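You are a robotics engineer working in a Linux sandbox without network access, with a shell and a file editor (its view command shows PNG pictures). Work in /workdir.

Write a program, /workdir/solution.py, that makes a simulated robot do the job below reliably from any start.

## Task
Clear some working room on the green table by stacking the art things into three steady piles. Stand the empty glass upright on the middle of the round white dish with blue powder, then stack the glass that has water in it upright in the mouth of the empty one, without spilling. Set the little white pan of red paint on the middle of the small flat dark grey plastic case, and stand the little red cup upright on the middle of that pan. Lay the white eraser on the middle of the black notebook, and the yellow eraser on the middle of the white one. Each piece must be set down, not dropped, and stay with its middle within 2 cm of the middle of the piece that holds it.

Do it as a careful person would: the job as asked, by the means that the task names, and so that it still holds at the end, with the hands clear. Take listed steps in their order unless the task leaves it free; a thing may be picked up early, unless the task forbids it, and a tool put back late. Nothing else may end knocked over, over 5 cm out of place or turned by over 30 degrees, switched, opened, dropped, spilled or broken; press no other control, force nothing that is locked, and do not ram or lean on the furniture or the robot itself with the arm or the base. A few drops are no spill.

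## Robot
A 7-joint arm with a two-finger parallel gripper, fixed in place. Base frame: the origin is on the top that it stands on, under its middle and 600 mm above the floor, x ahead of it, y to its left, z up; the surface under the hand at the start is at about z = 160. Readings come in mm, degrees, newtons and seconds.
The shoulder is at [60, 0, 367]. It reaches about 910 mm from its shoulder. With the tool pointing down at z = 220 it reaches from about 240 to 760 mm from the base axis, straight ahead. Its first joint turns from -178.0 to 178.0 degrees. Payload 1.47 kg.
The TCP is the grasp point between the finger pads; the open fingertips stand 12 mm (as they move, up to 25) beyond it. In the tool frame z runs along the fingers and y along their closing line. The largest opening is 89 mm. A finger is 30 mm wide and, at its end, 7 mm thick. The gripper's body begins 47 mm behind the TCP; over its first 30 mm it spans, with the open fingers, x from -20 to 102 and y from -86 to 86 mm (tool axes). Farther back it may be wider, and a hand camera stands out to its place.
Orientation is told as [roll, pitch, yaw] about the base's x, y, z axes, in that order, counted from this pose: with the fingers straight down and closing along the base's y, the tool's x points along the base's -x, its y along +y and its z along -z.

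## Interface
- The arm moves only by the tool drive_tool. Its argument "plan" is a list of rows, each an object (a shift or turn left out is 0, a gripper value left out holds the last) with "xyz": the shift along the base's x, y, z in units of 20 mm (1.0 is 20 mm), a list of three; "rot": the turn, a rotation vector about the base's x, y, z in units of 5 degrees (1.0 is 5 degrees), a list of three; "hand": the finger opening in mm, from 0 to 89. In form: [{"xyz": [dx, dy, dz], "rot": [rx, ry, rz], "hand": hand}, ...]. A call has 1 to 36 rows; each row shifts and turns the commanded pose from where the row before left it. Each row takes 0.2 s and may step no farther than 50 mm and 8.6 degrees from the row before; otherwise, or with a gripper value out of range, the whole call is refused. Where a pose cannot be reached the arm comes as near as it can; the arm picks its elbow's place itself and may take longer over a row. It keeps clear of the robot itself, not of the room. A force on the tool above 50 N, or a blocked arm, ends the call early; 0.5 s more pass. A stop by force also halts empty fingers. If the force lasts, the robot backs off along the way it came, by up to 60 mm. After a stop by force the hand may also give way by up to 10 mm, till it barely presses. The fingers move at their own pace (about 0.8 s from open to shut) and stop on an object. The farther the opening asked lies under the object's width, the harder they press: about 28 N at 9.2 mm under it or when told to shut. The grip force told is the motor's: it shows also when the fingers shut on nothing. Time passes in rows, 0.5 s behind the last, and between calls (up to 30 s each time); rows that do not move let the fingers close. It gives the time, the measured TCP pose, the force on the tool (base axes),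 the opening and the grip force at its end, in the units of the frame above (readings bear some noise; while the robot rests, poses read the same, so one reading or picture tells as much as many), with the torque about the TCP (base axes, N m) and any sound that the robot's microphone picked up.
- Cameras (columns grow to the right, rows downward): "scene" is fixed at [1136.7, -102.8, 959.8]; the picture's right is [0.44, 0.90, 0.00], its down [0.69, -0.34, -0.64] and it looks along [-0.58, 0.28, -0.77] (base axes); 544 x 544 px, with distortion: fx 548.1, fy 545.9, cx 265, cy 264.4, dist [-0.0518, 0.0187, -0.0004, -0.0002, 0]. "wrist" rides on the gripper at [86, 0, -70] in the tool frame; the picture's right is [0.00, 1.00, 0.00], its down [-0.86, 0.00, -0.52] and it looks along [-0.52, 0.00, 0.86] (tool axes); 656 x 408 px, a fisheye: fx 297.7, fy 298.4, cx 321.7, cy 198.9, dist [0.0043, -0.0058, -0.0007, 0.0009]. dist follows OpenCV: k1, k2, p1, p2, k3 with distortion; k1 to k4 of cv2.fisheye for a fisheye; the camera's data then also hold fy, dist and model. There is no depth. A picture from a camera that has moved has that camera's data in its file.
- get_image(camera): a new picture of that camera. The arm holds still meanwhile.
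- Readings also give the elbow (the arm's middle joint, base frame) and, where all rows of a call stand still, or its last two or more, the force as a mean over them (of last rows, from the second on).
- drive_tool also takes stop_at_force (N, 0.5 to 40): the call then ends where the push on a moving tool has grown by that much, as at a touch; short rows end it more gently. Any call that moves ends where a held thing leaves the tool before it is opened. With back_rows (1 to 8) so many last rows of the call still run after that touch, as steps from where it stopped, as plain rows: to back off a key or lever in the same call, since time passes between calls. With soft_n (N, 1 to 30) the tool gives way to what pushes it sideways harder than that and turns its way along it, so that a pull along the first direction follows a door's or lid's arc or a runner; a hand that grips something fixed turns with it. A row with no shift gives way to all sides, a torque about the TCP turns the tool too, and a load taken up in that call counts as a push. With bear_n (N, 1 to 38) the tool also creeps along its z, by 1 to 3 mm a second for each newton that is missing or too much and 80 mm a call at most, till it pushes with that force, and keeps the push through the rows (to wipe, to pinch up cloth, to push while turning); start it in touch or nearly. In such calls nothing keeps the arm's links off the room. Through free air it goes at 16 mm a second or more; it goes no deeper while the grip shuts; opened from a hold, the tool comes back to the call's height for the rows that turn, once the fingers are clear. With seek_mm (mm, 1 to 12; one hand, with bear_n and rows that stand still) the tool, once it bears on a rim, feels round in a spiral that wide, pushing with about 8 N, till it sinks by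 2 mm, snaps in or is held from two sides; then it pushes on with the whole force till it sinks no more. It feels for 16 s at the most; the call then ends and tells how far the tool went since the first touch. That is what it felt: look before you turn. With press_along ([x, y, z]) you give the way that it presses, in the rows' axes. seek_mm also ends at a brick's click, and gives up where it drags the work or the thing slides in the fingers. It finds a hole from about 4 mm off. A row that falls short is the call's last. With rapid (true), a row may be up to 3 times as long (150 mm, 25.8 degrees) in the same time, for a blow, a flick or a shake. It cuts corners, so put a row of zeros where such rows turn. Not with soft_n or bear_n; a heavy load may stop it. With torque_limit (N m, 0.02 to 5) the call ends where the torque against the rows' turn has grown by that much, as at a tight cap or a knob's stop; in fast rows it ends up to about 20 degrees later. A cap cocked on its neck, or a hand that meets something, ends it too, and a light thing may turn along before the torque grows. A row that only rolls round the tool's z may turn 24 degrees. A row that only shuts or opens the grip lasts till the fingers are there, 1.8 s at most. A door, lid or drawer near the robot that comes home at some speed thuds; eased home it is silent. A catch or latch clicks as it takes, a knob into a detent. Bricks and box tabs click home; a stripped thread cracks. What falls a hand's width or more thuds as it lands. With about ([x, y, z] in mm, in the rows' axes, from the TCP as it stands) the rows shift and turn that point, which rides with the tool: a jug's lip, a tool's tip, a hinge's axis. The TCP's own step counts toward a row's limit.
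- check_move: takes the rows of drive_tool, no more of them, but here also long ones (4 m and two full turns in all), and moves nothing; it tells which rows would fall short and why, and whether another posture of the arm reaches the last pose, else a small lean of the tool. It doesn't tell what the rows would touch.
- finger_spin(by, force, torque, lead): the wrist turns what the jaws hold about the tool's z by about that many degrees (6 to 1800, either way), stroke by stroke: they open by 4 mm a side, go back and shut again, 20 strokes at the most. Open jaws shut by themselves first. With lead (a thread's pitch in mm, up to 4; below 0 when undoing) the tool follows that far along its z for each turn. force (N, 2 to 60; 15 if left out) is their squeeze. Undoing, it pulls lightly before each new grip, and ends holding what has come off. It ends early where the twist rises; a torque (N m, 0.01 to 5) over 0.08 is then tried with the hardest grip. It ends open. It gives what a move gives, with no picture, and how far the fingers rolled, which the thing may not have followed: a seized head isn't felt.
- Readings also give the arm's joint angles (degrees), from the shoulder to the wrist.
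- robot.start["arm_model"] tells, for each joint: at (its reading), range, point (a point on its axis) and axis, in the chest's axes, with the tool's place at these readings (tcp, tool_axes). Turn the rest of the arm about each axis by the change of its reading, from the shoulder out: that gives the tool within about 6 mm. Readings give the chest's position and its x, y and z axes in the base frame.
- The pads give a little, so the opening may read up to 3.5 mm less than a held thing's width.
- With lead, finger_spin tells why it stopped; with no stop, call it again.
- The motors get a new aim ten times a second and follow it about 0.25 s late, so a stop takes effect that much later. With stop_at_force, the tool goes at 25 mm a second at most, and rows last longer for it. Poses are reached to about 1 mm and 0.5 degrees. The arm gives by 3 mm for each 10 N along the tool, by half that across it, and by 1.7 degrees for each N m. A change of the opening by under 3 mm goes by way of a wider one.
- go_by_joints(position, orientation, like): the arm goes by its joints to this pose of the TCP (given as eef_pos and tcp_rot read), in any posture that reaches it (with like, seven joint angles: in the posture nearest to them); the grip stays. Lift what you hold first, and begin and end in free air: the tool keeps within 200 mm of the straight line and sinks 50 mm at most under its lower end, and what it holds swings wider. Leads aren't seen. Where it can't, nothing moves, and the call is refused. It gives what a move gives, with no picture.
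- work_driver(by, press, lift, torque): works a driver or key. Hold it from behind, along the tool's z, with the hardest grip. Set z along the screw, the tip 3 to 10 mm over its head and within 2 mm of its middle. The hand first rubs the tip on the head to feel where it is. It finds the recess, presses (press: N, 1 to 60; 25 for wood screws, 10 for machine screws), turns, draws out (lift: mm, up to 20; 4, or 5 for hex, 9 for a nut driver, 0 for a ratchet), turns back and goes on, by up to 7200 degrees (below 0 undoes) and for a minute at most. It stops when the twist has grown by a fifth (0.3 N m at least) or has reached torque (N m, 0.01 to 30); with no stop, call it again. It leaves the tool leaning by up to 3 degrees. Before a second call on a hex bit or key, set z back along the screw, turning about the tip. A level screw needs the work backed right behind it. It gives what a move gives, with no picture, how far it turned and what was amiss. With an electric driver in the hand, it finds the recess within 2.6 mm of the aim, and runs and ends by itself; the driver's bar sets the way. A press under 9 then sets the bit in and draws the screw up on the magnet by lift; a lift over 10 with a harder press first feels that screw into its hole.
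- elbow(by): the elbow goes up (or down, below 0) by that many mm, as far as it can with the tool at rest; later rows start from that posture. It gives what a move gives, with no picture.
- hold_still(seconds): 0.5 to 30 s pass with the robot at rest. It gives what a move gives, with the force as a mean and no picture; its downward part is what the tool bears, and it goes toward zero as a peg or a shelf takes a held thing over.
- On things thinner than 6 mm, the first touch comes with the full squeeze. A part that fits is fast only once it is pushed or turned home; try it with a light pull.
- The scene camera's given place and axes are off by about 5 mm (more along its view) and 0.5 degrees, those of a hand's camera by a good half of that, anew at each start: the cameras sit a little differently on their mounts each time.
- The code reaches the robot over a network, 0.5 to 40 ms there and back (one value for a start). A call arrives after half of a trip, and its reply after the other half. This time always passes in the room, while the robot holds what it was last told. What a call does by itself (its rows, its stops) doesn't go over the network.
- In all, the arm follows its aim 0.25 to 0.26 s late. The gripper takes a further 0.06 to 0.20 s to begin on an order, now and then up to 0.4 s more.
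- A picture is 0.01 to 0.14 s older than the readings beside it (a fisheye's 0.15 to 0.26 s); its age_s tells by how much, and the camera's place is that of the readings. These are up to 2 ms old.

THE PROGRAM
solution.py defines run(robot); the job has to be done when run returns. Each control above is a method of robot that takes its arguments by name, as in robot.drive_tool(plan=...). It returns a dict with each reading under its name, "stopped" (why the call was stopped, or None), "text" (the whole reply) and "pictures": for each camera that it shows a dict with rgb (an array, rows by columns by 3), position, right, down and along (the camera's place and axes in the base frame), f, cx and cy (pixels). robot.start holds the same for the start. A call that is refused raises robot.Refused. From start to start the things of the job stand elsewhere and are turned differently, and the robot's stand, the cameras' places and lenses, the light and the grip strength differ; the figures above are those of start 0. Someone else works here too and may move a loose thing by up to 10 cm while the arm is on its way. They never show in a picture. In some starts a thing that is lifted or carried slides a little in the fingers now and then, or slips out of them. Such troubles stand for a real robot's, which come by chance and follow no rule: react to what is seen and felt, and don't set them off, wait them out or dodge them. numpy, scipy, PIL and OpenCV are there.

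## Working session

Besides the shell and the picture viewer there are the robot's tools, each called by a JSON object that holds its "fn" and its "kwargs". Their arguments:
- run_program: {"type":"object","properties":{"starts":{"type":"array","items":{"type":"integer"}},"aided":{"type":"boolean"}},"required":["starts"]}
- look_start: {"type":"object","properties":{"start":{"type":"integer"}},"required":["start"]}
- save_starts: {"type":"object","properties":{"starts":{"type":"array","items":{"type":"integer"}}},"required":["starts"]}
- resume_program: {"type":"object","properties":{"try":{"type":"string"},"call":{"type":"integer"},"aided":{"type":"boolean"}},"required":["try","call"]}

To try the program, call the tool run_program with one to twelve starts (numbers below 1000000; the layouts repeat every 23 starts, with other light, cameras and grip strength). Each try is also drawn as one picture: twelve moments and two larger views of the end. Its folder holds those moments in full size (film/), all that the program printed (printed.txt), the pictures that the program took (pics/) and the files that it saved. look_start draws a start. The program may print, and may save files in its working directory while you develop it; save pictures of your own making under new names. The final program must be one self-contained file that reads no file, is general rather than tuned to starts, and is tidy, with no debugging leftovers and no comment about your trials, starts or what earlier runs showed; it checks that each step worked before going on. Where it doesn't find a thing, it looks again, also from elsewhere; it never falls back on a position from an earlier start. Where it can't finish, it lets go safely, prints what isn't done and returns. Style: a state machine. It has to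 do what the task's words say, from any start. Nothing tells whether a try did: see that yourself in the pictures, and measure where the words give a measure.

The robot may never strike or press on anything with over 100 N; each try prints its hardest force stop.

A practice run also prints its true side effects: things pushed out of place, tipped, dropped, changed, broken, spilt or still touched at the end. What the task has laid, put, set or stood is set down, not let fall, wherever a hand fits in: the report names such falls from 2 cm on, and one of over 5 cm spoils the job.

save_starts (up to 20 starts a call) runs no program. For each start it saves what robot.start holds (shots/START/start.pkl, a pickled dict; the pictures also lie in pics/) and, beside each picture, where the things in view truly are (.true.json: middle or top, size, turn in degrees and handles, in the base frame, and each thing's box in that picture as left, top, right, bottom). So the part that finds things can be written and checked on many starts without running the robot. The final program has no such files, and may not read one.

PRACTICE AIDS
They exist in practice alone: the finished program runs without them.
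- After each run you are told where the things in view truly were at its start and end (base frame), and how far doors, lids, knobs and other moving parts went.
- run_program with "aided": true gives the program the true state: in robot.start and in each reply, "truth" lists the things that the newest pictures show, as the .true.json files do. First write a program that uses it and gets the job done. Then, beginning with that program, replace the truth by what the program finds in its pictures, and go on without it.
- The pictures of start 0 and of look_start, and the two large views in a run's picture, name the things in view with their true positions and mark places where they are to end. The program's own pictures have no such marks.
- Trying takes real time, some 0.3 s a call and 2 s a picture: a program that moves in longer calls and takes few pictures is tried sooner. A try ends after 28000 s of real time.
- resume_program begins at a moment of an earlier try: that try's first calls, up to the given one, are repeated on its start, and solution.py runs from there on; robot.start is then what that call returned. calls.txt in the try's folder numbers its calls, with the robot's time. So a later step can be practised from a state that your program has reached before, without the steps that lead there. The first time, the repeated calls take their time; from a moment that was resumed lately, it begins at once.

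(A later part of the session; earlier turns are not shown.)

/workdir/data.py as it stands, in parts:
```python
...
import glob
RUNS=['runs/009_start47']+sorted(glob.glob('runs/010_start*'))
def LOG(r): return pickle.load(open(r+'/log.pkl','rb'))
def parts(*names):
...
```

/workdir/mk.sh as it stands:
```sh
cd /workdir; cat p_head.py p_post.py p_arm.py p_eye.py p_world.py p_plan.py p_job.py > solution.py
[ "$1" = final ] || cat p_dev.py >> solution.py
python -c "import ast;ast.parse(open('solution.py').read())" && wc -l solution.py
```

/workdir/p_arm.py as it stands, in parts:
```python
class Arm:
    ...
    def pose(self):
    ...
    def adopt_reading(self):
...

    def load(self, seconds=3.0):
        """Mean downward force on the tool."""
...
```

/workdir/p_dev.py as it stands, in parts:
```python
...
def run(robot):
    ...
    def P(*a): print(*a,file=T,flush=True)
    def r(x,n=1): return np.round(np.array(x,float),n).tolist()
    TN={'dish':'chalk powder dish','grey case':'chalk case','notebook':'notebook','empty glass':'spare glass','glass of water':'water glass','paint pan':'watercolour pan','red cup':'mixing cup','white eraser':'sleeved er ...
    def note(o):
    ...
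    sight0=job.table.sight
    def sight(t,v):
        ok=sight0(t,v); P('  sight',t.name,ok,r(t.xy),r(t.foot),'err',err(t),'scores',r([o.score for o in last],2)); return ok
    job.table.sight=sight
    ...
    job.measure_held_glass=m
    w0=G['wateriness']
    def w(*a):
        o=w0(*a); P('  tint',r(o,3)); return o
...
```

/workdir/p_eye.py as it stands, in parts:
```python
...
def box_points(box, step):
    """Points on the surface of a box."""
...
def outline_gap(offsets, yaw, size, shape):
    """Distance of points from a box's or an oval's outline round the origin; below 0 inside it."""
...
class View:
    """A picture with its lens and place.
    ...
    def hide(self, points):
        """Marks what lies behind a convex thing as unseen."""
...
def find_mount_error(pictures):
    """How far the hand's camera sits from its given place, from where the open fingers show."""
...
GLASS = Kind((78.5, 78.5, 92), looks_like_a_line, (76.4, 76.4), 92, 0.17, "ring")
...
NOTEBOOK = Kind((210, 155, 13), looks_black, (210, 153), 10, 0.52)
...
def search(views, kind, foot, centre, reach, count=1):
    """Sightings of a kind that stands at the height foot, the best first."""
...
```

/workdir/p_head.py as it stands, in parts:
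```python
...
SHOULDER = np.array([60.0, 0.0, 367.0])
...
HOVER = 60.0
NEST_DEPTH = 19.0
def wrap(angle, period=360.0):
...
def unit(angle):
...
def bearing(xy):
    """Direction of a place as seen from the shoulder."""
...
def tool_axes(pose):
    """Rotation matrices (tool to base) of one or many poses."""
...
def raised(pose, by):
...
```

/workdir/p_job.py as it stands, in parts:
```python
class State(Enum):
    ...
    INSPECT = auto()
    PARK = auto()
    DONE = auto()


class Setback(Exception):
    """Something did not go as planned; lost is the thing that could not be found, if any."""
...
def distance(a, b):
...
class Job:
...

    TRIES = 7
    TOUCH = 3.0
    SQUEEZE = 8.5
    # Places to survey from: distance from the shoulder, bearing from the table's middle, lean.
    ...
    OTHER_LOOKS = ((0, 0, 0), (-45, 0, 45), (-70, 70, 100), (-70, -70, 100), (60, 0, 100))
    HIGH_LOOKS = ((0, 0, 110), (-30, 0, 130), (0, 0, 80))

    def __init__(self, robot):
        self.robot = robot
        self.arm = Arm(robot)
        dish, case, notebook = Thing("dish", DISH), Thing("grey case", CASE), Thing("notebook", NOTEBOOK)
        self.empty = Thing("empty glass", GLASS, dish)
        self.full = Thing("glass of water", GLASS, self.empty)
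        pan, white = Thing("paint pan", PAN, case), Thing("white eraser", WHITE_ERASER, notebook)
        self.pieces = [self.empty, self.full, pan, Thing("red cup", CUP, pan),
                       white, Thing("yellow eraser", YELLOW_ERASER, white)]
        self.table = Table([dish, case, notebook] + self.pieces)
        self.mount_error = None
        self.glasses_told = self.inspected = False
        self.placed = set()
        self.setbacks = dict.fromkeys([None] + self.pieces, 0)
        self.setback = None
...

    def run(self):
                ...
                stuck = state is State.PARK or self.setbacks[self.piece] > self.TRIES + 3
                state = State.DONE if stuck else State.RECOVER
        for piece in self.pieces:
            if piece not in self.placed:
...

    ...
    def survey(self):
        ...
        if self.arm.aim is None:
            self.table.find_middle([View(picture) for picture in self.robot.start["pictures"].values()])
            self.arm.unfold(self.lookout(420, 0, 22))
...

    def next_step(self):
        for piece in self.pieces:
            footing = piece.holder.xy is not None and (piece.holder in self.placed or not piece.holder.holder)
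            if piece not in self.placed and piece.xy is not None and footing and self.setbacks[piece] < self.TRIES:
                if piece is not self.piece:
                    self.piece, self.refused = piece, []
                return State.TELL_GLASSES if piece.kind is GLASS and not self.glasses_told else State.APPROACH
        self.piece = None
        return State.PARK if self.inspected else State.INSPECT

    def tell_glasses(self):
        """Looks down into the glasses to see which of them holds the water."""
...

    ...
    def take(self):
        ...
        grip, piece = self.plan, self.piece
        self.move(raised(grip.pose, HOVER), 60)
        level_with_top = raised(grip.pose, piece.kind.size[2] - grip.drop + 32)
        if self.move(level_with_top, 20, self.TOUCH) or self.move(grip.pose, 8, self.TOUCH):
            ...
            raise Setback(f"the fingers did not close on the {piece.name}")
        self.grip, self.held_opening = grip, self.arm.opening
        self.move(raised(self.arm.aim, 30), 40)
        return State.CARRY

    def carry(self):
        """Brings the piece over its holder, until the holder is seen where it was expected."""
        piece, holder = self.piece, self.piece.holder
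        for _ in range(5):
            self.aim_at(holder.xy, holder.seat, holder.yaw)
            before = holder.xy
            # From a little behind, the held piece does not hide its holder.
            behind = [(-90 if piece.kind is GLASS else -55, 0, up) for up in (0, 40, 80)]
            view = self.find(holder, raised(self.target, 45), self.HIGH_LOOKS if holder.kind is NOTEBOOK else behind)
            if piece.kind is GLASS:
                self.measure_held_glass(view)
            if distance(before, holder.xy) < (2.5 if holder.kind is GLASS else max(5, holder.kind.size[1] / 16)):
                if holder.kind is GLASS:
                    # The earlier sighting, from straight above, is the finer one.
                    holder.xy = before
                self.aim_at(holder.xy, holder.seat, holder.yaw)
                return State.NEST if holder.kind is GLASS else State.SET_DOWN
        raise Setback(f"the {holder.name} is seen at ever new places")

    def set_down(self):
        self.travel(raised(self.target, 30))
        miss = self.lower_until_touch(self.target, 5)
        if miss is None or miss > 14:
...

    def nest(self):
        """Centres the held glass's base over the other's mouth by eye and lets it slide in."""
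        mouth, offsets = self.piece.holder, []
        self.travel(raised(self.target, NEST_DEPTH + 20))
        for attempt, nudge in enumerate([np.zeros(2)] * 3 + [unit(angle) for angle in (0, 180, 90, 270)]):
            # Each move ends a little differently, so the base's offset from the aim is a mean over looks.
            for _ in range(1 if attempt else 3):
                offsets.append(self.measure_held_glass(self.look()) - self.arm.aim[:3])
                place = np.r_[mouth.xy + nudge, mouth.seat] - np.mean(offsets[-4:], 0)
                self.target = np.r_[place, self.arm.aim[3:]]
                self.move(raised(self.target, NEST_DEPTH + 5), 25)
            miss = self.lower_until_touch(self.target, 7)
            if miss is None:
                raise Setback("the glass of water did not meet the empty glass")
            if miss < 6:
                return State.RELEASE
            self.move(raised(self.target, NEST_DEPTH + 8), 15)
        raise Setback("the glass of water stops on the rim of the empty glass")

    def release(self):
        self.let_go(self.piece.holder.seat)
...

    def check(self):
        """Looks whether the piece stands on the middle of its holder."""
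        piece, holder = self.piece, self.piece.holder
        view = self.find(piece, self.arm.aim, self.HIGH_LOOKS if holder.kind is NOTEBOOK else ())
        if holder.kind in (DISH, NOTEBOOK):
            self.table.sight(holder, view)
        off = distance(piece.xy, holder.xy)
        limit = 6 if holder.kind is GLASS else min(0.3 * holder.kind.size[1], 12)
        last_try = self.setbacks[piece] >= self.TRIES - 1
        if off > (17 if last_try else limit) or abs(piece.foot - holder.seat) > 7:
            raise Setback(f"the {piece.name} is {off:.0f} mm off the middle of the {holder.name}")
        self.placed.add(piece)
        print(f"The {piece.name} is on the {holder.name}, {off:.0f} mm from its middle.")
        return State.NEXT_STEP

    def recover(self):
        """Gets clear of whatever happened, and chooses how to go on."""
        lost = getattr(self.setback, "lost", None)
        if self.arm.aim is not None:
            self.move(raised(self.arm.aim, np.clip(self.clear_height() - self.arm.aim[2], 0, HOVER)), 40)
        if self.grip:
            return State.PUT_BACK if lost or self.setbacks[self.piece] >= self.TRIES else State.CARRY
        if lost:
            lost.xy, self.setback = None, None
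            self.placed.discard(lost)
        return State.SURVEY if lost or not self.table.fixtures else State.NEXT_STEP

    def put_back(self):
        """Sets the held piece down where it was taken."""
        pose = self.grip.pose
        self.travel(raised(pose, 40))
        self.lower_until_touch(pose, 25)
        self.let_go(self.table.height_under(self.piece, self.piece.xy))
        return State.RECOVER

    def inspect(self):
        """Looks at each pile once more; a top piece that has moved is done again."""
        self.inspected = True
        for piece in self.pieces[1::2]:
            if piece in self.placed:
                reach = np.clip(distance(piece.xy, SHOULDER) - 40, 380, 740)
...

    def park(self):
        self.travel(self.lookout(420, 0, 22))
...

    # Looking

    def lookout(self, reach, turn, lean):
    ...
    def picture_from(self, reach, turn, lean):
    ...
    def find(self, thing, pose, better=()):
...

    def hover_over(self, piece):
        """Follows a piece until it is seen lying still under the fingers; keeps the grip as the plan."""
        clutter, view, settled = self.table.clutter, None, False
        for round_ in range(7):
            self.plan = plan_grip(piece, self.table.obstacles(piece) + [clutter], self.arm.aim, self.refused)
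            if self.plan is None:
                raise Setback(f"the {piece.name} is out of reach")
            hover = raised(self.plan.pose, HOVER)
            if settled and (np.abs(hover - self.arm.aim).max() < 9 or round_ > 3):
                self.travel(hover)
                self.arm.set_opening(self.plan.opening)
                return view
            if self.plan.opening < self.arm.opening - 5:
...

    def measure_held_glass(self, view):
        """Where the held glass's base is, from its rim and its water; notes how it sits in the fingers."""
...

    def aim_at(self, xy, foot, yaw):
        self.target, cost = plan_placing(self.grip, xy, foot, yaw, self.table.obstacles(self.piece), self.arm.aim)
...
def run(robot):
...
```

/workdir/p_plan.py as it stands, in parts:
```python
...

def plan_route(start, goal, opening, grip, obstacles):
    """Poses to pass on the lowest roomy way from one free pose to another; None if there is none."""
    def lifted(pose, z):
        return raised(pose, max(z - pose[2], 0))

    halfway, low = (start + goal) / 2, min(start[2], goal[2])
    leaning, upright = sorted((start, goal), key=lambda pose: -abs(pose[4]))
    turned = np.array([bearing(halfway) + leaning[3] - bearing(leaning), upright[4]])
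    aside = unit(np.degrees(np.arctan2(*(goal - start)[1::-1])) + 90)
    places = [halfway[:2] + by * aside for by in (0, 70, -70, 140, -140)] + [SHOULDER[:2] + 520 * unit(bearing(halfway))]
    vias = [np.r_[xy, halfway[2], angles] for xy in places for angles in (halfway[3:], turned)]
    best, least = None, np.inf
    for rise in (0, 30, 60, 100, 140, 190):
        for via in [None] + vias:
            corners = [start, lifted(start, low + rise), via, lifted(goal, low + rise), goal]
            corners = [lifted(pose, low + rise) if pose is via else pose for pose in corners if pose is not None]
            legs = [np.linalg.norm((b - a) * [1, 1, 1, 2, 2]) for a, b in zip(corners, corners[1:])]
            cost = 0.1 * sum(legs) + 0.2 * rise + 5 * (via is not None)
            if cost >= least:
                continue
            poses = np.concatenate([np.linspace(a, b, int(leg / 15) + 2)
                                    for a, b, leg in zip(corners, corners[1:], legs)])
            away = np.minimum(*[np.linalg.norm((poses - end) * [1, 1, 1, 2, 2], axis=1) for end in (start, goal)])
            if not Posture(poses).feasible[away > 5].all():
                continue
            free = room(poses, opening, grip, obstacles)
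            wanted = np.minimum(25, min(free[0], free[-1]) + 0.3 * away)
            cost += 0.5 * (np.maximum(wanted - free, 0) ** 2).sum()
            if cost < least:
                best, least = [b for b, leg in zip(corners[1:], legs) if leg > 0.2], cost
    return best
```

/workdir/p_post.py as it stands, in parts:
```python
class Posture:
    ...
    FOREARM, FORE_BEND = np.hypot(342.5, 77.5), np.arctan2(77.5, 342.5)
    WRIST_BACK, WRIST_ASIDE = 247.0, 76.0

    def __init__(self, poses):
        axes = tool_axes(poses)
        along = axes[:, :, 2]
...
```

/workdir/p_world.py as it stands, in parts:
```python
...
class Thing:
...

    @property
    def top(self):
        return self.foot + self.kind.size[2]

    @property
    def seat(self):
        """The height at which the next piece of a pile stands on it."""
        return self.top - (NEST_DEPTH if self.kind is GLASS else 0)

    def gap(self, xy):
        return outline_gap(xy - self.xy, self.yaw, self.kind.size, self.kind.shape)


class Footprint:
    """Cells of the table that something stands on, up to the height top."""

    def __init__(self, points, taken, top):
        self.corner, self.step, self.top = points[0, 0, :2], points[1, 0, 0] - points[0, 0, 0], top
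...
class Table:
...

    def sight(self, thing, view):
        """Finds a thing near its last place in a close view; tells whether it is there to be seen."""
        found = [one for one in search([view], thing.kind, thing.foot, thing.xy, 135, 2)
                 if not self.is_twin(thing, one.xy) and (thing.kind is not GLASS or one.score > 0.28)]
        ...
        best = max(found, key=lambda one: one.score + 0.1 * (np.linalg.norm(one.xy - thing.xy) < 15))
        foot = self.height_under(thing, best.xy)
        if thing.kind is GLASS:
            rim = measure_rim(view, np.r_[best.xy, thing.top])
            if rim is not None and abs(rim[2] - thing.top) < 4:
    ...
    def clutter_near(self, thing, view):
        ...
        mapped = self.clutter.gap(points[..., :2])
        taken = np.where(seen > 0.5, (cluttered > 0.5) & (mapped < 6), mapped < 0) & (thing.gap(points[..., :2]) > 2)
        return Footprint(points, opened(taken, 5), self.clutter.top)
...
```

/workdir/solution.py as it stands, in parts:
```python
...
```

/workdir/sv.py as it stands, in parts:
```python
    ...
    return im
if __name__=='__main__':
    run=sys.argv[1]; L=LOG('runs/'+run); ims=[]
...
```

```bash
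cd /workdir && python3 - <<'E'
def sub(fn,pairs):
    s=open(fn).read()
    for a,b in pairs:
        if isinstance(a,tuple):
            i=s.index(a[0]); j=s.index(a[1],i) if a[1] else len(s); s=s[:i]+b+s[j:]
        else:
            assert s.count(a)==1,(fn,a,s.count(a)); s=s.replace(a,b)
    open(fn,'w').write(s)
open('ed.py','w').write('''def sub(fn,pairs):
    s=open(fn).read()
    for a,b in pairs:
        if isinstance(a,tuple):
            i=s.index(a[0]); j=s.index(a[1],i) if a[1] else len(s); s=s[:i]+b+s[j:]
        else:
            assert s.count(a)==1,(fn,a,s.count(a)); s=s.replace(a,b)
    open(fn,'w').write(s)
''')
sub('p_post.py',[(('    @property\n    def feasible',None),'''    @property
    def in_reach(self):
        return self.slack > 2.5

    @property
    def feasible(self):
        """In reach, inside the joints' limits, and away from where the arm loses its sideways stiffness."""
        _, shoulder, _, elbow, forearm, wrist, roll = self.joints.T
        regular = np.hypot(shoulder, wrist - self.SINGULAR_WRIST) > 13
        return self.in_reach & regular & (np.abs(elbow) < 160) & (np.abs(forearm) < 50) & (np.abs(roll) < 160)
'''),
("    WRIST_BACK, WRIST_ASIDE = 247.0, 76.0\n","    WRIST_BACK, WRIST_ASIDE = 247.0, 76.0\n    # With the upper arm upright and the wrist at this angle, joints 1, 3, 5 and 7 all aim at one point.\n    SINGULAR_WRIST = -9.0\n")])
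sub('p_arm.py',[(('    def load(self',None),'''    def ease_down(self):
        """Bears lightly straight down and feels round in a small spiral until the load sinks."""
        self.reading = self.robot.drive_tool(plan=[{"xyz": [0, 0, 0]}] * 3, bear_n=4, seek_mm=2, press_along=[0, 0, -1])
        self.adopt_reading()
''')])
sub('p_plan.py',[(('def plan_route',None),'''def lifted(pose, z):
    """The pose raised to a height, and drawn in as far as the arm's reach asks."""
    drawn_in = np.outer(np.arange(0, 150, 10), np.r_[unit(bearing(pose)), 0, 0, 0])
    trials = raised(pose, max(z - pose[2], 0)) - drawn_in
    return trials[Posture(trials).in_reach.argmax()]


def span_of(change):
    return np.linalg.norm(change * [1, 1, 1, 2, 2], axis=-1)


def routes(start, goal):
    """Ways from one pose to another over several heights and detours, each as its corners."""
    halfway, low = (start + goal) / 2, min(start[2], goal[2])
    leaning, upright = sorted((start, goal), key=lambda pose: -abs(pose[4]))
    turned = np.array([bearing(halfway) + leaning[3] - bearing(leaning), upright[4]])
    aside = unit(np.degrees(np.arctan2(*(goal - start)[1::-1])) + 90)
    places = [halfway[:2] + by * aside for by in (0, 70, -70, 140, -140)]
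    places += [SHOULDER[:2] + reach * unit(bearing(halfway)) for reach in (520, 720)]
    for rise in (0, 30, 60, 100, 140, 190):
        up, over = lifted(start, low + rise), lifted(goal, low + rise)
        yield np.array([start, up, over, goal]), 0.2 * rise
        for xy, angles in product(places, (halfway[3:], turned)):
            yield np.array([start, up, np.r_[xy, max(halfway[2], low + rise), angles], over, goal]), 0.2 * rise + 5


def plan_route(start, goal, opening, grip, obstacles):
    """Poses to pass on the lowest roomy way from one free pose to another; None if there is none."""
    ends = np.array([start, goal])
    free_at_ends = room(ends, opening, grip, obstacles)
    best, least = None, np.inf
    for corners, cost in routes(start, goal):
        legs = span_of(np.diff(corners, axis=0))
        cost += 0.1 * legs.sum()
        if cost >= least:
            continue
        poses = np.concatenate([np.linspace(a, b, int(leg / 15) + 2) for a, b, leg in zip(corners, corners[1:], legs)])
        away = span_of(poses[:, None] - ends)
        if not Posture(poses).feasible[away.min(1) > 12].all():
            continue
        free = room(poses, opening, grip, obstacles)
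        needed = np.minimum(6, np.where(away < 100, free_at_ends - 3, 6).min(1))
        wanted = np.minimum(25, (free_at_ends + 0.3 * away).min(1))
        cost += 0.5 * (np.maximum(wanted - free, 0) ** 2).sum()
        if cost < least and (free >= needed).all():
            best, least = corners[1:][legs > 0.2], cost
    return best
''')])
sub('p_world.py',[("(thing.gap(points[..., :2]) > 2)","(thing.gap(points[..., :2]) > 4)"),
('''    def sight(self, thing, view):
        """Finds a thing near its last place in a close view; tells whether it is there to be seen."""
''','''    def sight(self, thing, view, least=0.0):
        """Finds a thing near its last place in a close view; tells whether it is there to be seen.

        A sighting nearer than least to the last place leaves that place as it is.
        """
'''),
('''        foot = self.height_under(thing, best.xy)
        if thing.kind is GLASS:
''','''        if np.linalg.norm(best.xy - thing.xy) < least:
            return True
        foot = self.height_under(thing, best.xy)
        if thing.kind is GLASS:
'''),
('''    def gap(self, xy):
        return outline_gap(xy - self.xy, self.yaw, self.kind.size, self.kind.shape)
''','''    def gap(self, xy):
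        return outline_gap(xy - self.xy, self.yaw, self.kind.size, self.kind.shape)

    def corners(self):
        along, across = self.kind.size[0] / 2 * unit(self.yaw), self.kind.size[1] / 2 * unit(self.yaw + 90)
        return np.array([[*(self.xy + a * along + b * across), z]
                         for a, b, z in product((-1, 1), (-1, 1), (self.foot, self.top))])
''')])
sub('p_job.py',[
("    PARK = auto()\n","    PARK = auto()\n    GIVE_UP = auto()\n"),
("        self.glasses_told = self.inspected = False\n        self.placed = set()\n","        self.glasses_told = False\n        self.placed, self.homes, self.uninspected = set(), {}, self.pieces[1::2]\n"),
('''                state = State.DONE if stuck else State.RECOVER
''','''                state = State.DONE if state is State.GIVE_UP else State.GIVE_UP if stuck else State.RECOVER
'''),
(('    def next_step(self):','    def tell_glasses'),'''    def next_step(self):
        for piece in self.pieces:
            if piece not in self.placed and piece.xy is not None and self.can_place(piece):
                if piece is not self.piece:
                    self.piece, self.refused = piece, []
                return State.TELL_GLASSES if piece.kind is GLASS and not self.glasses_told else State.APPROACH
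        self.piece = None
        return State.INSPECT if self.uninspected else State.PARK

'''),
('''        self.move(raised(grip.pose, HOVER), 60)
''','''        self.travel(raised(grip.pose, HOVER))
        if abs(grip.opening - self.arm.opening) > 1:
            self.arm.set_opening(grip.opening)
'''),
('''        self.grip, self.held_opening = grip, self.arm.opening
''','''        self.grip, self.held_opening = grip, self.arm.opening
        self.homes.setdefault(piece, (piece.xy, piece.foot, piece.yaw))
'''),
(('    def carry(self):','    def set_down'),'''    def carry(self):
        """Brings the piece over its holder, until the holder is seen where it was expected."""
        piece, holder = self.piece, self.piece.holder
        for _ in range(5):
            self.aim_at(holder.xy, holder.seat, holder.yaw)
            before = holder.xy
            looks = self.HIGH_LOOKS if holder.kind is NOTEBOOK else self.LOOKS_PAST[piece.kind is GLASS]
            view = self.find(holder, raised(self.target, 45), looks)
            if holder.holder and distance(holder.xy, holder.holder.xy) > self.LIMIT + 2:
                self.placed.discard(holder)
                raise Setback(f"the {holder.name} is no longer on the {holder.holder.name}")
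            if piece.kind is GLASS:
                self.measure_held_glass(view)
            if distance(before, holder.xy) < (2.5 if holder.kind is GLASS else max(5, holder.kind.size[1] / 16)):
                if holder.kind is GLASS:
                    # The earlier sighting, from straight above, is the finer one.
                    holder.xy = before
                self.aim_at(holder.xy, holder.seat, holder.yaw)
                return State.NEST if holder.kind is GLASS else State.SET_DOWN
        raise Setback(f"the {holder.name} is seen at ever new places")

'''),
('''    HIGH_LOOKS = ((0, 0, 110), (-30, 0, 130), (0, 0, 80))
''','''    HIGH_LOOKS = ((0, 0, 110), (-30, 0, 130), (0, 0, 80))
    # Shifts from which a small piece, or a glass, in the fingers does not hide its holder.
    LOOKS_PAST = [[(-back, 0, 0), (-back, 0, 40), (0, back, 0), (0, -back, 0), (-back, 0, 90)] for back in (55, 90)]
'''),
('''    TRIES = 7
''','''    TRIES = 7
    LIMIT = 16.0
'''),
(('    def nest(self):','    def release'),'''    def nest(self):
        """Centres the held glass's base over the other's mouth by eye and lets it slide in."""
        mouth, offsets = self.piece.holder, []
        self.travel(raised(self.target, NEST_DEPTH + 20))
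        for _ in range(3):
            # Each move ends a little differently, so the base's offset from the aim is a mean over looks.
            offsets.append(self.measure_held_glass(self.look()) - self.arm.aim[:3])
            self.target = np.r_[np.r_[mouth.xy, mouth.seat] - np.mean(offsets, 0), self.arm.aim[3:]]
            self.move(raised(self.target, NEST_DEPTH + 5), 25)
        miss = self.lower_until_touch(self.target, 7)
        if miss is not None and 4.5 < miss < 12:
            self.arm.ease_down()
            mouth.xy = mouth.xy + self.arm.position[:2] - self.target[:2]
            miss = self.arm.position[2] - self.target[2]
        if miss is None or miss > 4.5:
            raise Setback("the glass of water did not settle in the empty glass")
        return State.RELEASE

'''),
(('    def check(self):','    def park'),'''    def check(self):
        """Looks whether the piece stands on the middle of its holder, and the holder is still under it."""
        piece, holder = self.piece, self.piece.holder
        view = self.find(piece, self.arm.aim, self.HIGH_LOOKS if holder.kind is NOTEBOOK else ())
        if piece.kind is not GLASS:
            view.hide(piece.corners())
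        self.table.sight(holder, view, least=12)
        off = distance(piece.xy, holder.xy)
        limit = 6 if holder.kind is GLASS else min(0.3 * holder.kind.size[1], 12)
        last_try = self.setbacks[piece] >= self.TRIES - 1
        if off > (self.LIMIT if last_try else limit) or abs(piece.foot - holder.seat) > 7:
            raise Setback(f"the {piece.name} is {off:.0f} mm off the middle of the {holder.name}")
        self.placed.add(piece)
        print(f"The {piece.name} is on the {holder.name}, {off:.0f} mm from its middle.")
        return State.NEXT_STEP

    def recover(self):
        """Gets clear of whatever happened, and chooses how to go on."""
        lost = getattr(self.setback, "lost", None)
        if self.arm.aim is not None and self.arm.aim[2] < self.clear_height():
            self.move(raised(self.arm.aim, min(self.clear_height() - self.arm.aim[2], HOVER)), 40)
        if self.grip:
            return State.CARRY if self.can_place(self.piece) and not lost else State.PUT_BACK
        if lost:
            lost.xy, self.setback = None, None
            self.placed.discard(lost)
        return State.SURVEY if lost or not self.table.fixtures else State.NEXT_STEP

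    def put_back(self):
        """Sets the held piece down where it was first taken."""
        xy, foot, yaw = self.homes[self.piece]
        self.aim_at(xy, foot, yaw)
        self.travel(raised(self.target, 40))
        self.lower_until_touch(self.target, 20)
        self.let_go(foot)
        return State.RECOVER

    def inspect(self):
        """Looks at a pile once more; a top piece that has moved is checked from near."""
        piece = self.uninspected.pop()
        if piece not in self.placed:
            return State.NEXT_STEP
        reach = np.clip(distance(piece.xy, SHOULDER) - 40, 380, 740)
        picture = self.picture_from(reach, bearing(piece.xy) - self.table.middle, 30)
        if search([View(picture, self.arm.opening, self.mount_error)], piece.kind, piece.foot, piece.xy, 10):
            return State.NEXT_STEP
        self.placed.discard(piece)
        self.piece = piece
        self.hover_over(piece)
        return State.CHECK

'''),
('''    # Looking
''','''    def give_up(self):
        """Lowers whatever is still held until it rests on something, and lets go."""
        if self.grip:
            self.lower_until_touch(raised(self.arm.aim, self.table.z - self.piece.foot), 10)
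            self.let_go(self.piece.foot)
        return State.DONE

    def can_place(self, piece):
        holder = piece.holder
        ready = holder.xy is not None and (holder in self.placed or not holder.holder)
        return ready and self.setbacks[piece] < self.TRIES

    # Looking
'''),
(('    def hover_over(self, piece):','    def measure_held_glass'),'''    def hover_over(self, piece):
        """Follows a piece until it is seen lying still under the fingers; keeps the grip as the plan."""
        self.choose_grip(piece, self.table.clutter)
        for _ in range(6):
            before = piece.xy
            view = self.find(piece, raised(self.plan.pose, HOVER))
            self.choose_grip(piece, self.table.clutter_near(piece, view))
            if distance(before, piece.xy) < 6:
                return view
        raise Setback(f"the {piece.name} is seen at ever new places")

'''),
('''    def aim_at(self''','''    def choose_grip(self, piece, clutter):
        self.plan = plan_grip(piece, self.table.obstacles(piece) + [clutter], self.arm.aim, self.refused)
        if self.plan is None:
            raise Setback(f"the {piece.name} is out of reach")
        if self.plan.opening < self.arm.opening - 5:
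            self.arm.set_opening(self.plan.opening)

    def aim_at(self'''),
])
sub('p_dev.py',[("    def sight(t,v):\n        ok=sight0(t,v);","    def sight(t,v,**k):\n        ok=sight0(t,v,**k);"),
("    w0=G['wateriness']\n","    l0=job.lower_until_touch\n    def l(*a):\n        o=l0(*a); P('  miss',o is not None and r(o)); return o\n    job.lower_until_touch=l\n    w0=G['wateriness']\n")])
E
sh mk.sh
cat > sim.py <<'E'
"""Offline kinematic harness: real survey pictures give the fixtures, sightings come from the truth."""
from data import *
import sys,re,os,copy
S=parts('head','post','arm','eye','world','plan','job')
TN={'dish':'chalk powder dish','grey case':'chalk case','notebook':'notebook','empty glass':'spare glass','glass of water':'water glass','paint pan':'watercolour pan','red cup':'mixing cup','white eraser':'sleeved eraser','yellow eraser':'soft art eraser'}
def world(r):
    f=r+'/world.pkl'
    if os.path.exists(f): return pickle.load(open(f,'rb'))
    L=LOG(r); E=[e for e in L if e[0]=='survey'][:6] or L[2:8]
    class R: start={}
    J=S.Job(R); pics=[e[1] for e in E]; me=S.find_mount_error(pics); V=[S.View(p,89,me) for p in pics]
    st=int(re.search(r'start(\d+)',r).group(1)); J.table.find_middle([S.View(p) for p in pickle.load(open(f'shots/{st%23}/start.pkl','rb'))['pictures'].values()])
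    J.table.locate(V); J.table.map_fixtures(V)
    tr={t['name']:t for e in E for t in e[3] or []}
    w=dict(middle=J.table.middle,fix=[f.__dict__ for f in J.table.fixtures],cl=J.table.clutter.__dict__,th={t.name:(np.array(tr[TN[t.name]]['centre'][:2]) if t.kind is S.GLASS else t.xy,t.yaw) for t in J.table.things},layout=st%23)
    pickle.dump(w,open(f,'wb')); return w
def FP(d): f=S.Footprint.__new__(S.Footprint); f.__dict__.update(d); return f
class FArm:
    def __init__(s,J): s.J=J; s.opening=89.; s.minroom=(99,''); s.len=0; s.high=0
    position=property(lambda s:s.aim[:3]); pose=property(lambda s:s.aim)
    def move(s,g,speed=0,touch=None):
        J=s.J; P=np.linspace(s.aim,g,int(S.span_of(g-s.aim)/10)+2); s.len+=S.span_of(g-s.aim)
        ob=J.table.obstacles(J.piece); fr=S.arm_gaps(P,s.opening,ob).min()
        if fr<s.minroom[0]: s.minroom=(round(fr),J.st,J.piece and J.piece.name)
        if not S.Posture(P).feasible.all(): J.notes.append(('infeas',J.st,J.piece and J.piece.name,np.round(S.Posture(P).joints[~S.Posture(P).feasible][0]).tolist()))
        s.aim=g.copy()
        if J.grip: s.high=max(s.high,g[2]-J.grip.drop-160)
        if touch and J.grip: s.aim[2]=J.target[2]; return 'touch'
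    def set_opening(s,w): s.opening=s.J.plan.width if s.J.plan and w<s.J.plan.width-5 and s.J.st=='take' else w
class Job(S.Job):
    def survey(s):
        s.arm.aim=s.lookout(690,20,31); s.glasses_told=False; return S.State.NEXT_STEP
    def picture(s): return None
    def look(s):
        class V: hide=lambda *a:None
        return V()
    def measure_held_glass(s,v): return np.r_[s.piece.xy,s.piece.foot]
def go(w,rng=None,verbose=False):
    class R: start={}; Refused=KeyError
    J=Job(R); J.arm=FArm(J); J.notes=[]; T=J.table; T.middle=w['middle']; T.fixtures=[FP(d) for d in w['fix']]; T.clutter=FP(w['cl'])
    for t in T.things: t.xy,t.yaw=w['th'][t.name]; t.foot=160.
    moved=''
    while rng is not None and not moved:
        t=T.things[rng.integers(9)]; old=t.xy; t.xy=old+rng.uniform(30,100)*S.unit(rng.uniform(0,360))
        pts=S.box_points(np.array([(-t.kind.size[0]/2,t.kind.size[0]/2),(-t.kind.size[1]/2,t.kind.size[1]/2),(0,1)]),10)
        pts=t.xy+pts[:,:1]*S.unit(t.yaw)+pts[:,1:2]*S.unit(t.yaw+90)
        loc=(t.xy-S.SHOULDER[:2])@S.unit(0 if w['middle']>-10 else -45)
        if min(o.gap(pts).min() for o in T.obstacles(t)+[T.clutter])>8 and S.distance(t.xy,S.SHOULDER)<895 and loc>320: moved=f'{t.name}->{np.round(t.xy)}'
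        else: t.xy=old
    T.sight=lambda *a,**k:True; T.clutter_near=lambda *a:T.clutter
    S.wateriness=lambda v,xy,f:0.04 if xy is J.full.xy else 0; S.search=lambda *a:[1]; S.View=lambda *a:None
    plans=[]; out=[]; S.print=lambda x:out.append(x) if not x.startswith(('The ','All')) else 0
    for st in S.State:
        if st is not S.State.DONE:
            def mk(n,f):
                def g():
                    J.st=n
                    if n=='take': p=J.plan; plans.append(f'{p.pose[4]:.0f}/{S.wrap(p.pose[3]-S.bearing(p.pose)):.0f}')
                    return f()
                return g
            setattr(J,st.name.lower(),mk(st.name.lower(),getattr(J,st.name.lower())))
    t0=time.time(); J.run()
    print(w['layout'],moved,' '.join(plans),'room',J.arm.minroom,'len',round(J.arm.len),'high',round(J.arm.high),'t',round(time.time()-t0),J.notes[:2] or '',sorted(set(out))[:3] or '',flush=True)
if __name__=='__main__':
    W={}
    for r in sorted(glob.glob('runs/*_start*')):
        if r>='runs/009' and os.path.exists(r+'/log.pkl'):
            st=int(re.search(r'start(\d+)',r).group(1))
            if st%23 not in W: W[st%23]=world(r)
    seed=int(sys.argv[1]); lay=list(map(int,sys.argv[2:])) or sorted(W)
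    rng=np.random.default_rng(seed) if seed else None
    for l in lay: go(W[l],rng)
E
timeout 560 python3 sim.py 0
```

```text
1322 solution.py
```

```bash
cd /workdir && ls runs/*/world.pkl | wc -l; OMP_NUM_THREADS=1 timeout 200 python3 -X faulthandler -c "
import faulthandler,sys; faulthandler.dump_traceback_later(150,exit=True)
sys.argv=['sim.py','0','0']
exec(open('sim.py').read())" 2>&1 | tail -20
```

```text
14
0  50/0 50/0 0/8 0/27 15/-17 0/-36 room (13, 'set_down', 'white eraser') len 6773 high 168 t 23 [('infeas', 'carry', 'empty glass', [28.0, 38.0, 0.0, 94.0, 63.0, -4.0, -60.0])] 
```

```bash
cd /workdir && python3 - <<'E'
from ed import sub
sub('p_post.py',[('''        return self.in_reach & regular & (np.abs(elbow) < 160) & (np.abs(forearm) < 50) & (np.abs(roll) < 160)
''','''        untwisted = (np.abs(forearm) < 50) | (np.abs(wrist) < 12)
        return self.in_reach & regular & untwisted & (np.abs(elbow) < 160) & (np.abs(roll) < 160)
''')])
E
export OMP_NUM_THREADS=1 OPENBLAS_NUM_THREADS=1; (timeout 500 python3 sim.py 0 1 2 3 4 5 6 7 > o1.txt 2>&1 &) ; timeout 500 python3 - > o2.txt 2>&1 <<'E'
import sys; sys.argv=['sim.py','0',*'8 9 10 11 14 15 17 20'.split()]
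exec(open('sim.py').read())
E
sleep 20; cat o1.txt o2.txt | cut -c1-250
```

```text
1  50/0 50/0 30/-143 0/85 15/-22 15/-100 room (10, 'release', 'red cup') len 7358 high 168 t 42 [('infeas', 'release', 'empty glass', [23.0, 33.0, 0.0, 105.0, 54.0, -13.0, -44.0]), ('infeas', 'carry', 'glass of water', [12.0, 5.0, 0.0, 125.0, 71.0, -
2  40/0 50/-10 0/24 0/-16 0/-15 0/-34 room (7, 'take', 'glass of water') len 6097 high 168 t 32  
3  35/0 35/-5 0/-2 0/19 0/73 15/-17 room (12, 'take', 'glass of water') len 6451 high 168 t 47  
4  50/0 35/0 0/46 0/-22 0/74 0/-23 room (14, 'set_down', 'paint pan') len 6770 high 168 t 30  
5  50/0 50/0 0/33 0/-26 30/-104 0/-37 room (12, 'set_down', 'white eraser') len 7141 high 220 t 38  
6  50/0 50/0 0/0 0/54 0/67 0/-39 room (14, 'take', 'white eraser') len 7012 high 188 t 21  
7  50/0 50/0 0/-88 0/61 30/-21 30/-13 room (12, 'set_down', 'yellow eraser') len 6736 high 168 t 34 [('infeas', 'carry', 'glass of water', [12.0, 5.0, 0.0, 125.0, 70.0, -3.0, -68.0]), ('infeas', 'carry', 'glass of water', [12.0, 5.0, 0.0, 125.0, 70.0
8  50/0 50/0 0/-24 0/42 0/73 0/158 room (14, 'set_down', 'paint pan') len 7124 high 170 t 28  
9  50/0 50/0 0/4 0/67 0/-19 0/-37 room (14, 'set_down', 'paint pan') len 6672 high 168 t 21  
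10  50/0 50/0 0/28 0/11 0/74 0/49 room (14, 'set_down', 'paint pan') len 7119 high 168 t 26  
11  50/0 50/-10 0/36 -15/10 0/67 -15/90 room (13, 'set_down', 'yellow eraser') len 7009 high 168 t 39  
14  50/0 50/0 0/-1 0/-59 -15/76 0/-41 room (13, 'set_down', 'white eraser') len 6442 high 168 t 30  
15  50/0 0/-21 0/-78 0/68 0/-35 room (14, 'set_down', 'paint pan') len 5828 high 168 t 32  ['Not done: the empty glass is not on the dish.', 'Not done: the glass of water is not on the empty glass.', 'SET_DOWN: there is no way for the arm']
17  50/0 55/5 15/-1 0/-74 0/-22 0/-50 room (13, 'set_down', 'paint pan') len 7069 high 168 t 31  
20  50/0 50/0 0/4 0/43 15/-87 15/70 room (6, 'take', 'white eraser') len 7600 high 168 t 45  
```

```bash
cd /workdir && python3 - <<'E'
from ed import sub
sub('p_post.py',[("np.hypot(shoulder, wrist - self.SINGULAR_WRIST) > 13","np.hypot(shoulder, wrist * np.cos(np.radians(forearm)) - self.SINGULAR_WRIST) > 13")])
E
cat > t.py <<'E'
import sys,glob
from sim import *
w=[pickle.load(open(f,'rb')) for f in glob.glob('runs/*/world.pkl')]; w=[x for x in w if x['layout']==15][0]
print({k:np.round(v[0]).tolist() for k,v in w['th'].items()})
pr=S.plan_route
def p(start,goal,op,grip,ob):
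    r=pr(start,goal,op,grip,ob)
    if r is None:
        ends=np.array([start,goal]); print(ends,S.room(ends,op,grip,ob),S.Posture(ends).joints,S.Posture(ends).feasible)
        for c,cost in list(S.routes(start,goal))[::15]:
            P=np.concatenate([np.linspace(a,b,8) for a,b in zip(c,c[1:])]); print(cost,S.Posture(P).feasible.astype(int),S.room(P,op,grip,ob).min())
        sys.exit()
    return r
S.plan_route=p
go(w)
E
OMP_NUM_THREADS=1 python3 t.py
```

```text
{'dish': [739.0, 222.0], 'grey case': [566.0, 289.0], 'notebook': [497.0, 475.0], 'empty glass': [784.0, 344.0], 'glass of water': [951.0, -80.0], 'paint pan': [464.0, 293.0], 'red cup': [402.0, 133.0], 'white eraser': [589.0, 214.0], 'yellow eraser': [406.0, 245.0]}
[[651.6 202.  293.   13.1  50. ]
 [739.2 222.5 278.   13.1  50. ]] [34.1 28.9] [[ 27.6  17.4   0.  126.1  41.2 -16.7 -30.5]
 [ 27.2  34.    0.   98.8  78.2 -10.9 -68.9]] [ True  True]
0.0 [1 1 1 1 1 1 1 1 1 1 1 1 0 1 1 1 1 1 1 1 1 1 1 1] 22.339645731217406
6.0 [1 1 1 1 1 0 0 0 0 0 0 0 0 1 1 1 1 1 1 1 1 1 1 1] 28.86634024954919
12.0 [1 1 0 0 0 0 1 0 0 0 1 1 1 1 1 1 1 1 1 1 1 1 1 1] 28.86634024954919
20.0 [1 0 0 0 0 1 0 1 1 1 1 1 1 1 1 1 1 1 1 1 1 1 1 1] 28.86634024954919
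28.0 [1 0 0 1 0 1 1 1 1 1 1 1 1 1 1 1 1 1 1 1 1 1 1 1] 28.86634024954919
38.0 [1 0 0 0 1 1 1 1 1 1 1 1 1 1 1 1 1 1 1 1 1 1 1 1] 28.86634024954919
```

```bash
cd /workdir && python3 - <<'E'
from ed import sub
sub('p_post.py',[('''        untwisted = (np.abs(forearm) < 50) | (np.abs(wrist) < 12)
        return self.in_reach & regular & untwisted & (np.abs(elbow) < 160) & (np.abs(roll) < 160)
''','''        return self.in_reach & regular & (np.abs(elbow) < 160) & (np.abs(roll) < 160)
''')])
E
export OMP_NUM_THREADS=1 OPENBLAS_NUM_THREADS=1
timeout 560 python3 sim.py 0 0 1 2 3 4 5 6 7 > o1.txt 2>&1 &
timeout 560 python3 sim.py 0 8 9 10 11 14 15 17 20 > o2.txt 2>&1; wait; cat o1.txt o2.txt | cut -c1-220
```

```text
0  50/0 50/0 0/8 0/27 15/-17 0/-36 room (13, 'set_down', 'white eraser') len 6436 high 168 t 30  
1  50/0 50/0 30/-143 0/85 15/-22 15/-100 room (10, 'release', 'red cup') len 7304 high 168 t 54 [('infeas', 'carry', 'glass of water', [12.0, 5.0, 0.0, 125.0, 71.0, -3.0, -69.0]), ('infeas', 'carry', 'glass of water', [1
2  40/0 50/-10 0/24 0/-16 0/-15 0/-34 room (7, 'take', 'glass of water') len 6097 high 168 t 41  
3  50/0 35/20 0/-2 0/19 0/73 15/-17 room (11, 'set_down', 'empty glass') len 6411 high 168 t 54  
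4  50/0 35/0 0/46 0/-22 0/74 0/-23 room (14, 'set_down', 'paint pan') len 6770 high 168 t 32  
5  50/0 50/0 0/33 0/-26 30/-104 0/-37 room (12, 'set_down', 'white eraser') len 7141 high 220 t 39  
6  50/0 50/0 0/0 0/54 0/67 0/-39 room (14, 'take', 'white eraser') len 7012 high 188 t 26  
7  50/0 50/0 0/-88 0/61 30/-21 30/-13 room (12, 'set_down', 'yellow eraser') len 6736 high 168 t 33 [('infeas', 'carry', 'glass of water', [12.0, 5.0, 0.0, 125.0, 70.0, -3.0, -68.0]), ('infeas', 'carry', 'glass of water'
8  50/0 50/0 0/-24 0/42 0/73 0/158 room (14, 'set_down', 'paint pan') len 7124 high 170 t 38  
9  50/0 50/0 0/4 0/67 0/-19 0/-37 room (14, 'set_down', 'paint pan') len 6672 high 168 t 25  
10  50/0 50/0 0/28 0/11 0/74 0/49 room (14, 'set_down', 'paint pan') len 7119 high 168 t 39  
11  50/0 50/-10 0/36 -15/10 0/67 -15/90 room (13, 'set_down', 'yellow eraser') len 7009 high 168 t 45  
14  50/0 50/0 0/-1 0/-59 -15/76 0/-41 room (13, 'set_down', 'white eraser') len 6442 high 168 t 33  
15  50/0 50/0 0/-21 0/-78 0/68 0/-35 room (14, 'set_down', 'paint pan') len 7324 high 170 t 42  
17  50/0 55/5 15/-1 0/-74 0/-22 0/-50 room (13, 'set_down', 'paint pan') len 7069 high 168 t 36  
20  50/0 50/0 0/4 0/43 15/-87 15/70 room (6, 'take', 'white eraser') len 7600 high 168 t 49  
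```

```bash
cd /workdir && cp p_post.py v/p_post_old.py && cat > p_post.py <<'E'


class Posture:
    """Where the arm's links are at many poses, with the elbow up in the arm's plane."""

    UPPER_ARM, UPPER_BEND = np.hypot(293, 52.5), np.arctan2(52.5, 293)
    FOREARM, FORE_BEND = np.hypot(342.5, 77.5), np.arctan2(77.5, 342.5)
    WRIST_BACK, WRIST_ASIDE = 247.0, 76.0
    # With the upper arm upright and the wrist at this angle, joints 1, 3, 5 and 7 all aim at one point.
    SINGULAR_WRIST = -9.0

    def __init__(self, poses):
        axes, zeros = tool_axes(poses), np.zeros(len(poses))
        along = axes[:, :, 2]
        self.flange = poses[:, :3] - self.WRIST_BACK * along
        azimuth = bearing(self.flange)
        out = np.c_[unit(azimuth), zeros]
        offset = np.cross(np.cross(UP, out), along)
        offset /= np.linalg.norm(offset, axis=1)[:, None]
        self.hinge, self.wrist = np.cross(along, offset), self.flange + self.WRIST_ASIDE * offset
        span = np.linalg.norm(self.wrist - SHOULDER, axis=1)
        rise = np.arcsin((self.wrist[:, 2] - SHOULDER[2]) / span)
        upper = rise + self._corner(self.UPPER_ARM, span, self.FOREARM) + self.UPPER_BEND
        fore = rise - self._corner(self.FOREARM, span, self.UPPER_ARM) - self.FORE_BEND
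        self.forearm = out * np.cos(fore)[:, None] + UP * np.sin(fore)[:, None]
        self.in_reach = span < self.UPPER_ARM + self.FOREARM - 2.5
        self.joints = np.c_[azimuth, 90 - np.degrees(upper), zeros, np.degrees(upper - fore), zeros,
                            self._turn(self.forearm, along, self.hinge), self._turn(self.hinge, -axes[:, :, 1], along)]

    @staticmethod
    def _corner(a, b, opposite):
        return np.arccos(np.clip((a * a + b * b - opposite * opposite) / (2 * a * b), -1, 1))

    @staticmethod
    def _turn(a, b, axis):
        return np.degrees(np.arctan2((np.cross(a, b) * axis).sum(1), (a * b).sum(1)))

    @property
    def feasible(self):
        """In reach, inside the joints' limits, and away from where the arm cannot hold still sideways."""
        _, shoulder, _, elbow, _, wrist, roll = self.joints.T
        regular = np.hypot(shoulder, wrist - self.SINGULAR_WRIST) > 13
        return self.in_reach & regular & (elbow < 160) & (np.abs(roll) < 150)
E
cat > t.py <<'E'
from sv import *
K=Kin(pickle.load(open('shots/11/start.pkl','rb'))['arm_model'])
def sig(q):
    t,R,P,A=K.fk(q); J=np.vstack([np.cross(A,t-P).T/1000,A.T*0.3]); return np.linalg.svd(J)[1][-1]
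rows=[]
for r in sorted(glob.glob('runs/01[123]*')):
    for e in LOG(r):
        A=S.Arm.__new__(S.Arm); A.reading=e[2]; p=A.pose; P=S.Posture(p[None]); q=np.array(e[2]['joint angles']); m=P.joints[0]
        rows.append(np.r_[sig(q)*1000,np.hypot(m[1],m[5]+9),m[3]-q[3],m[6],q[6],q[3],p[4],S.wrap(p[3]-S.bearing(p))])
R=np.array(rows); print(len(R))
print('sigma*1000, model distance from singular; lowest sigma'); print(R[np.argsort(R[:,0])][:14,:2].T)
k=R[:,1]>13; print('least sigma where model says regular',np.sort(R[k&(R[:,5]>45),0])[:5])
print('elbow err',np.percentile(R[:,2],[0,5,50,95,100]),'when stretched',R[R[:,5]<55,2].min(),R[R[:,5]<55,2].max())
print(R[np.argsort(-np.abs(R[:,4]))][:8,3:].T)
E
python3 t.py
```

```text
502
sigma*1000, model distance from singular; lowest sigma
[[  8.4  12.4  12.9  13.2  13.5  17.   18.4  19.   19.   19.4  20.2  25.   25.6  26.4]
 [  4.2   6.2   7.8   6.3   6.4   8.4   8.8   8.6   8.6   8.9   9.3 113.4  77.9  12.8]]
least sigma where model says regular [26.5 27.1 27.2 28.1 28.2]
elbow err [-1.1 -0.1  0.1  1.8  3.8] when stretched -1.0685595950446043 1.9606670428584039
[[ 154.4 -155.  -157.8  119.   118.5 -119.1  102.2 -113.7]
 [ 156.5 -146.7 -144.2  130.4  117.4 -115.2  111.9 -110.8]
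 [ 107.8  102.2   78.3  140.4   76.6  111.7  140.8  117.1]
 [  29.9    0.4    0.    30.    30.     0.1   14.7    0.1]
 [-143.   154.9  157.8  -97.2 -104.4  119.   -92.4  113.6]]
```

```bash
cd /workdir && sed -i 's/np.abs(roll) < 150/np.abs(roll) < 160/' p_post.py && sh mk.sh && export OMP_NUM_THREADS=1 OPENBLAS_NUM_THREADS=1
timeout 570 python3 sim.py 0 1 7 11 3 4 2 15 17 20 14 5 8 > o1.txt 2>&1 &
timeout 570 python3 sim.py 1 0 1 2 3 4 5 6 7 8 9 10 11 14 15 17 20 > o2.txt 2>&1; wait; cat o1.txt o2.txt | cut -c1-230
```

```text
1313 solution.py
1  50/0 50/0 30/-143 0/85 15/-22 15/-100 room (10, 'release', 'red cup') len 7243 high 168 t 38  
7  50/0 50/0 0/-88 0/61 30/-21 -30/-13 room (12, 'set_down', 'yellow eraser') len 7410 high 168 t 31  
11  50/0 50/-10 0/36 -15/10 0/67 -15/90 room (13, 'set_down', 'yellow eraser') len 7009 high 168 t 35  
3  50/0 35/20 0/-2 0/19 0/73 30/-92 room (11, 'set_down', 'empty glass') len 6531 high 168 t 45  
4  50/0 35/0 0/46 0/-22 0/74 0/-23 room (14, 'set_down', 'paint pan') len 6770 high 168 t 24  
2  40/0 50/-10 0/24 0/-16 0/-15 0/-34 room (7, 'take', 'glass of water') len 6167 high 168 t 27  
15  50/0 50/0 0/-21 0/-78 0/68 0/-35 room (14, 'set_down', 'paint pan') len 7324 high 170 t 29  
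17  50/0 50/0 15/-1 0/-74 0/-22 0/-50 room (13, 'set_down', 'paint pan') len 7304 high 220 t 31  
20  50/0 50/0 0/4 0/43 15/-87 15/70 room (6, 'take', 'white eraser') len 7600 high 168 t 38  
14  50/0 50/0 0/-1 0/-59 -15/76 0/-41 room (13, 'set_down', 'white eraser') len 6442 high 168 t 27  
5  50/0 50/0 0/33 0/-26 30/-104 0/-37 room (12, 'set_down', 'white eraser') len 7141 high 220 t 32  
8  50/0 50/0 0/-24 0/42 0/73 0/158 room (14, 'set_down', 'paint pan') len 7124 high 170 t 30  
0 grey case->[557. 287.] 50/0 50/0 0/8 0/27 15/-17 0/-36 room (13, 'set_down', 'white eraser') len 6449 high 168 t 19  
1 red cup->[541. 176.] 50/0 50/0 30/-143 0/88 15/-22 15/-100 room (10, 'release', 'red cup') len 7227 high 168 t 39  
2 red cup->[ 543. -224.] 40/0 50/-10 0/24 0/76 0/-15 0/-34 room (7, 'take', 'glass of water') len 5939 high 168 t 26  
3 glass of water->[870.   8.] 50/0 40/0 0/-2 0/19 0/73 30/-92 room (11, 'set_down', 'empty glass') len 6724 high 168 t 43  
4 dish->[838. 400.] 50/0 50/15 0/46 0/-22 0/74 0/-23 room (-6, 'take', 'glass of water') len 6962 high 168 t 26  
5 red cup->[571. 381.] 50/0 50/0 0/33 0/59 30/-104 0/-37 room (12, 'set_down', 'white eraser') len 7311 high 220 t 29  
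6 dish->[753. 371.] 50/0 50/0 0/0 0/54 0/67 0/-39 room (14, 'take', 'white eraser') len 6943 high 188 t 18  
7 grey case->[519. 241.] 50/0 50/0 0/-88 0/61 30/69 30/-103 room (12, 'set_down', 'yellow eraser') len 7066 high 168 t 28  
8 yellow eraser->[717. 202.] 50/0 50/0 0/-24 0/42 0/58 15/-32 room (11, 'take', 'white eraser') len 7207 high 170 t 40  
9 paint pan->[466. 150.] 50/0 50/0 0/-80 0/67 0/-19 0/-37 room (14, 'set_down', 'paint pan') len 6817 high 168 t 16  
10 notebook->[540. 514.] 50/0 50/0 0/28 0/11 0/74 0/-41 room (14, 'set_down', 'paint pan') len 7198 high 151 t 25  
11 red cup->[400. 157.] 50/0 50/-10 0/36 0/5 0/67 -15/90 room (13, 'set_down', 'yellow eraser') len 7038 high 168 t 36  
14 empty glass->[575. 230.] 40/-20 50/0 0/-1 0/-59 -15/76 0/-41 room (13, 'set_down', 'white eraser') len 6558 high 168 t 29 [('infeas', 'take', 'empty glass', [32.0, 6.0, 0.0, 135.0, 0.0, 2.0, 22.0]), ('infeas', 'take', 'empty gl
15 paint pan->[491. 224.] 50/0 50/0 0/-12 0/-78 0/68 0/-35 room (14, 'set_down', 'paint pan') len 7310 high 170 t 32  
17 notebook->[548. 486.] 50/0 50/0 15/-1 0/-74 0/-22 0/-50 room (13, 'set_down', 'paint pan') len 7320 high 220 t 26  
20 empty glass->[684. 460.] 50/0 50/0 0/4 0/43 15/-87 15/70 room (6, 'take', 'white eraser') len 7774 high 168 t 36  
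```

```bash
cd /workdir
python3 -c "import solution" && echo ok
```

```text
ok
```

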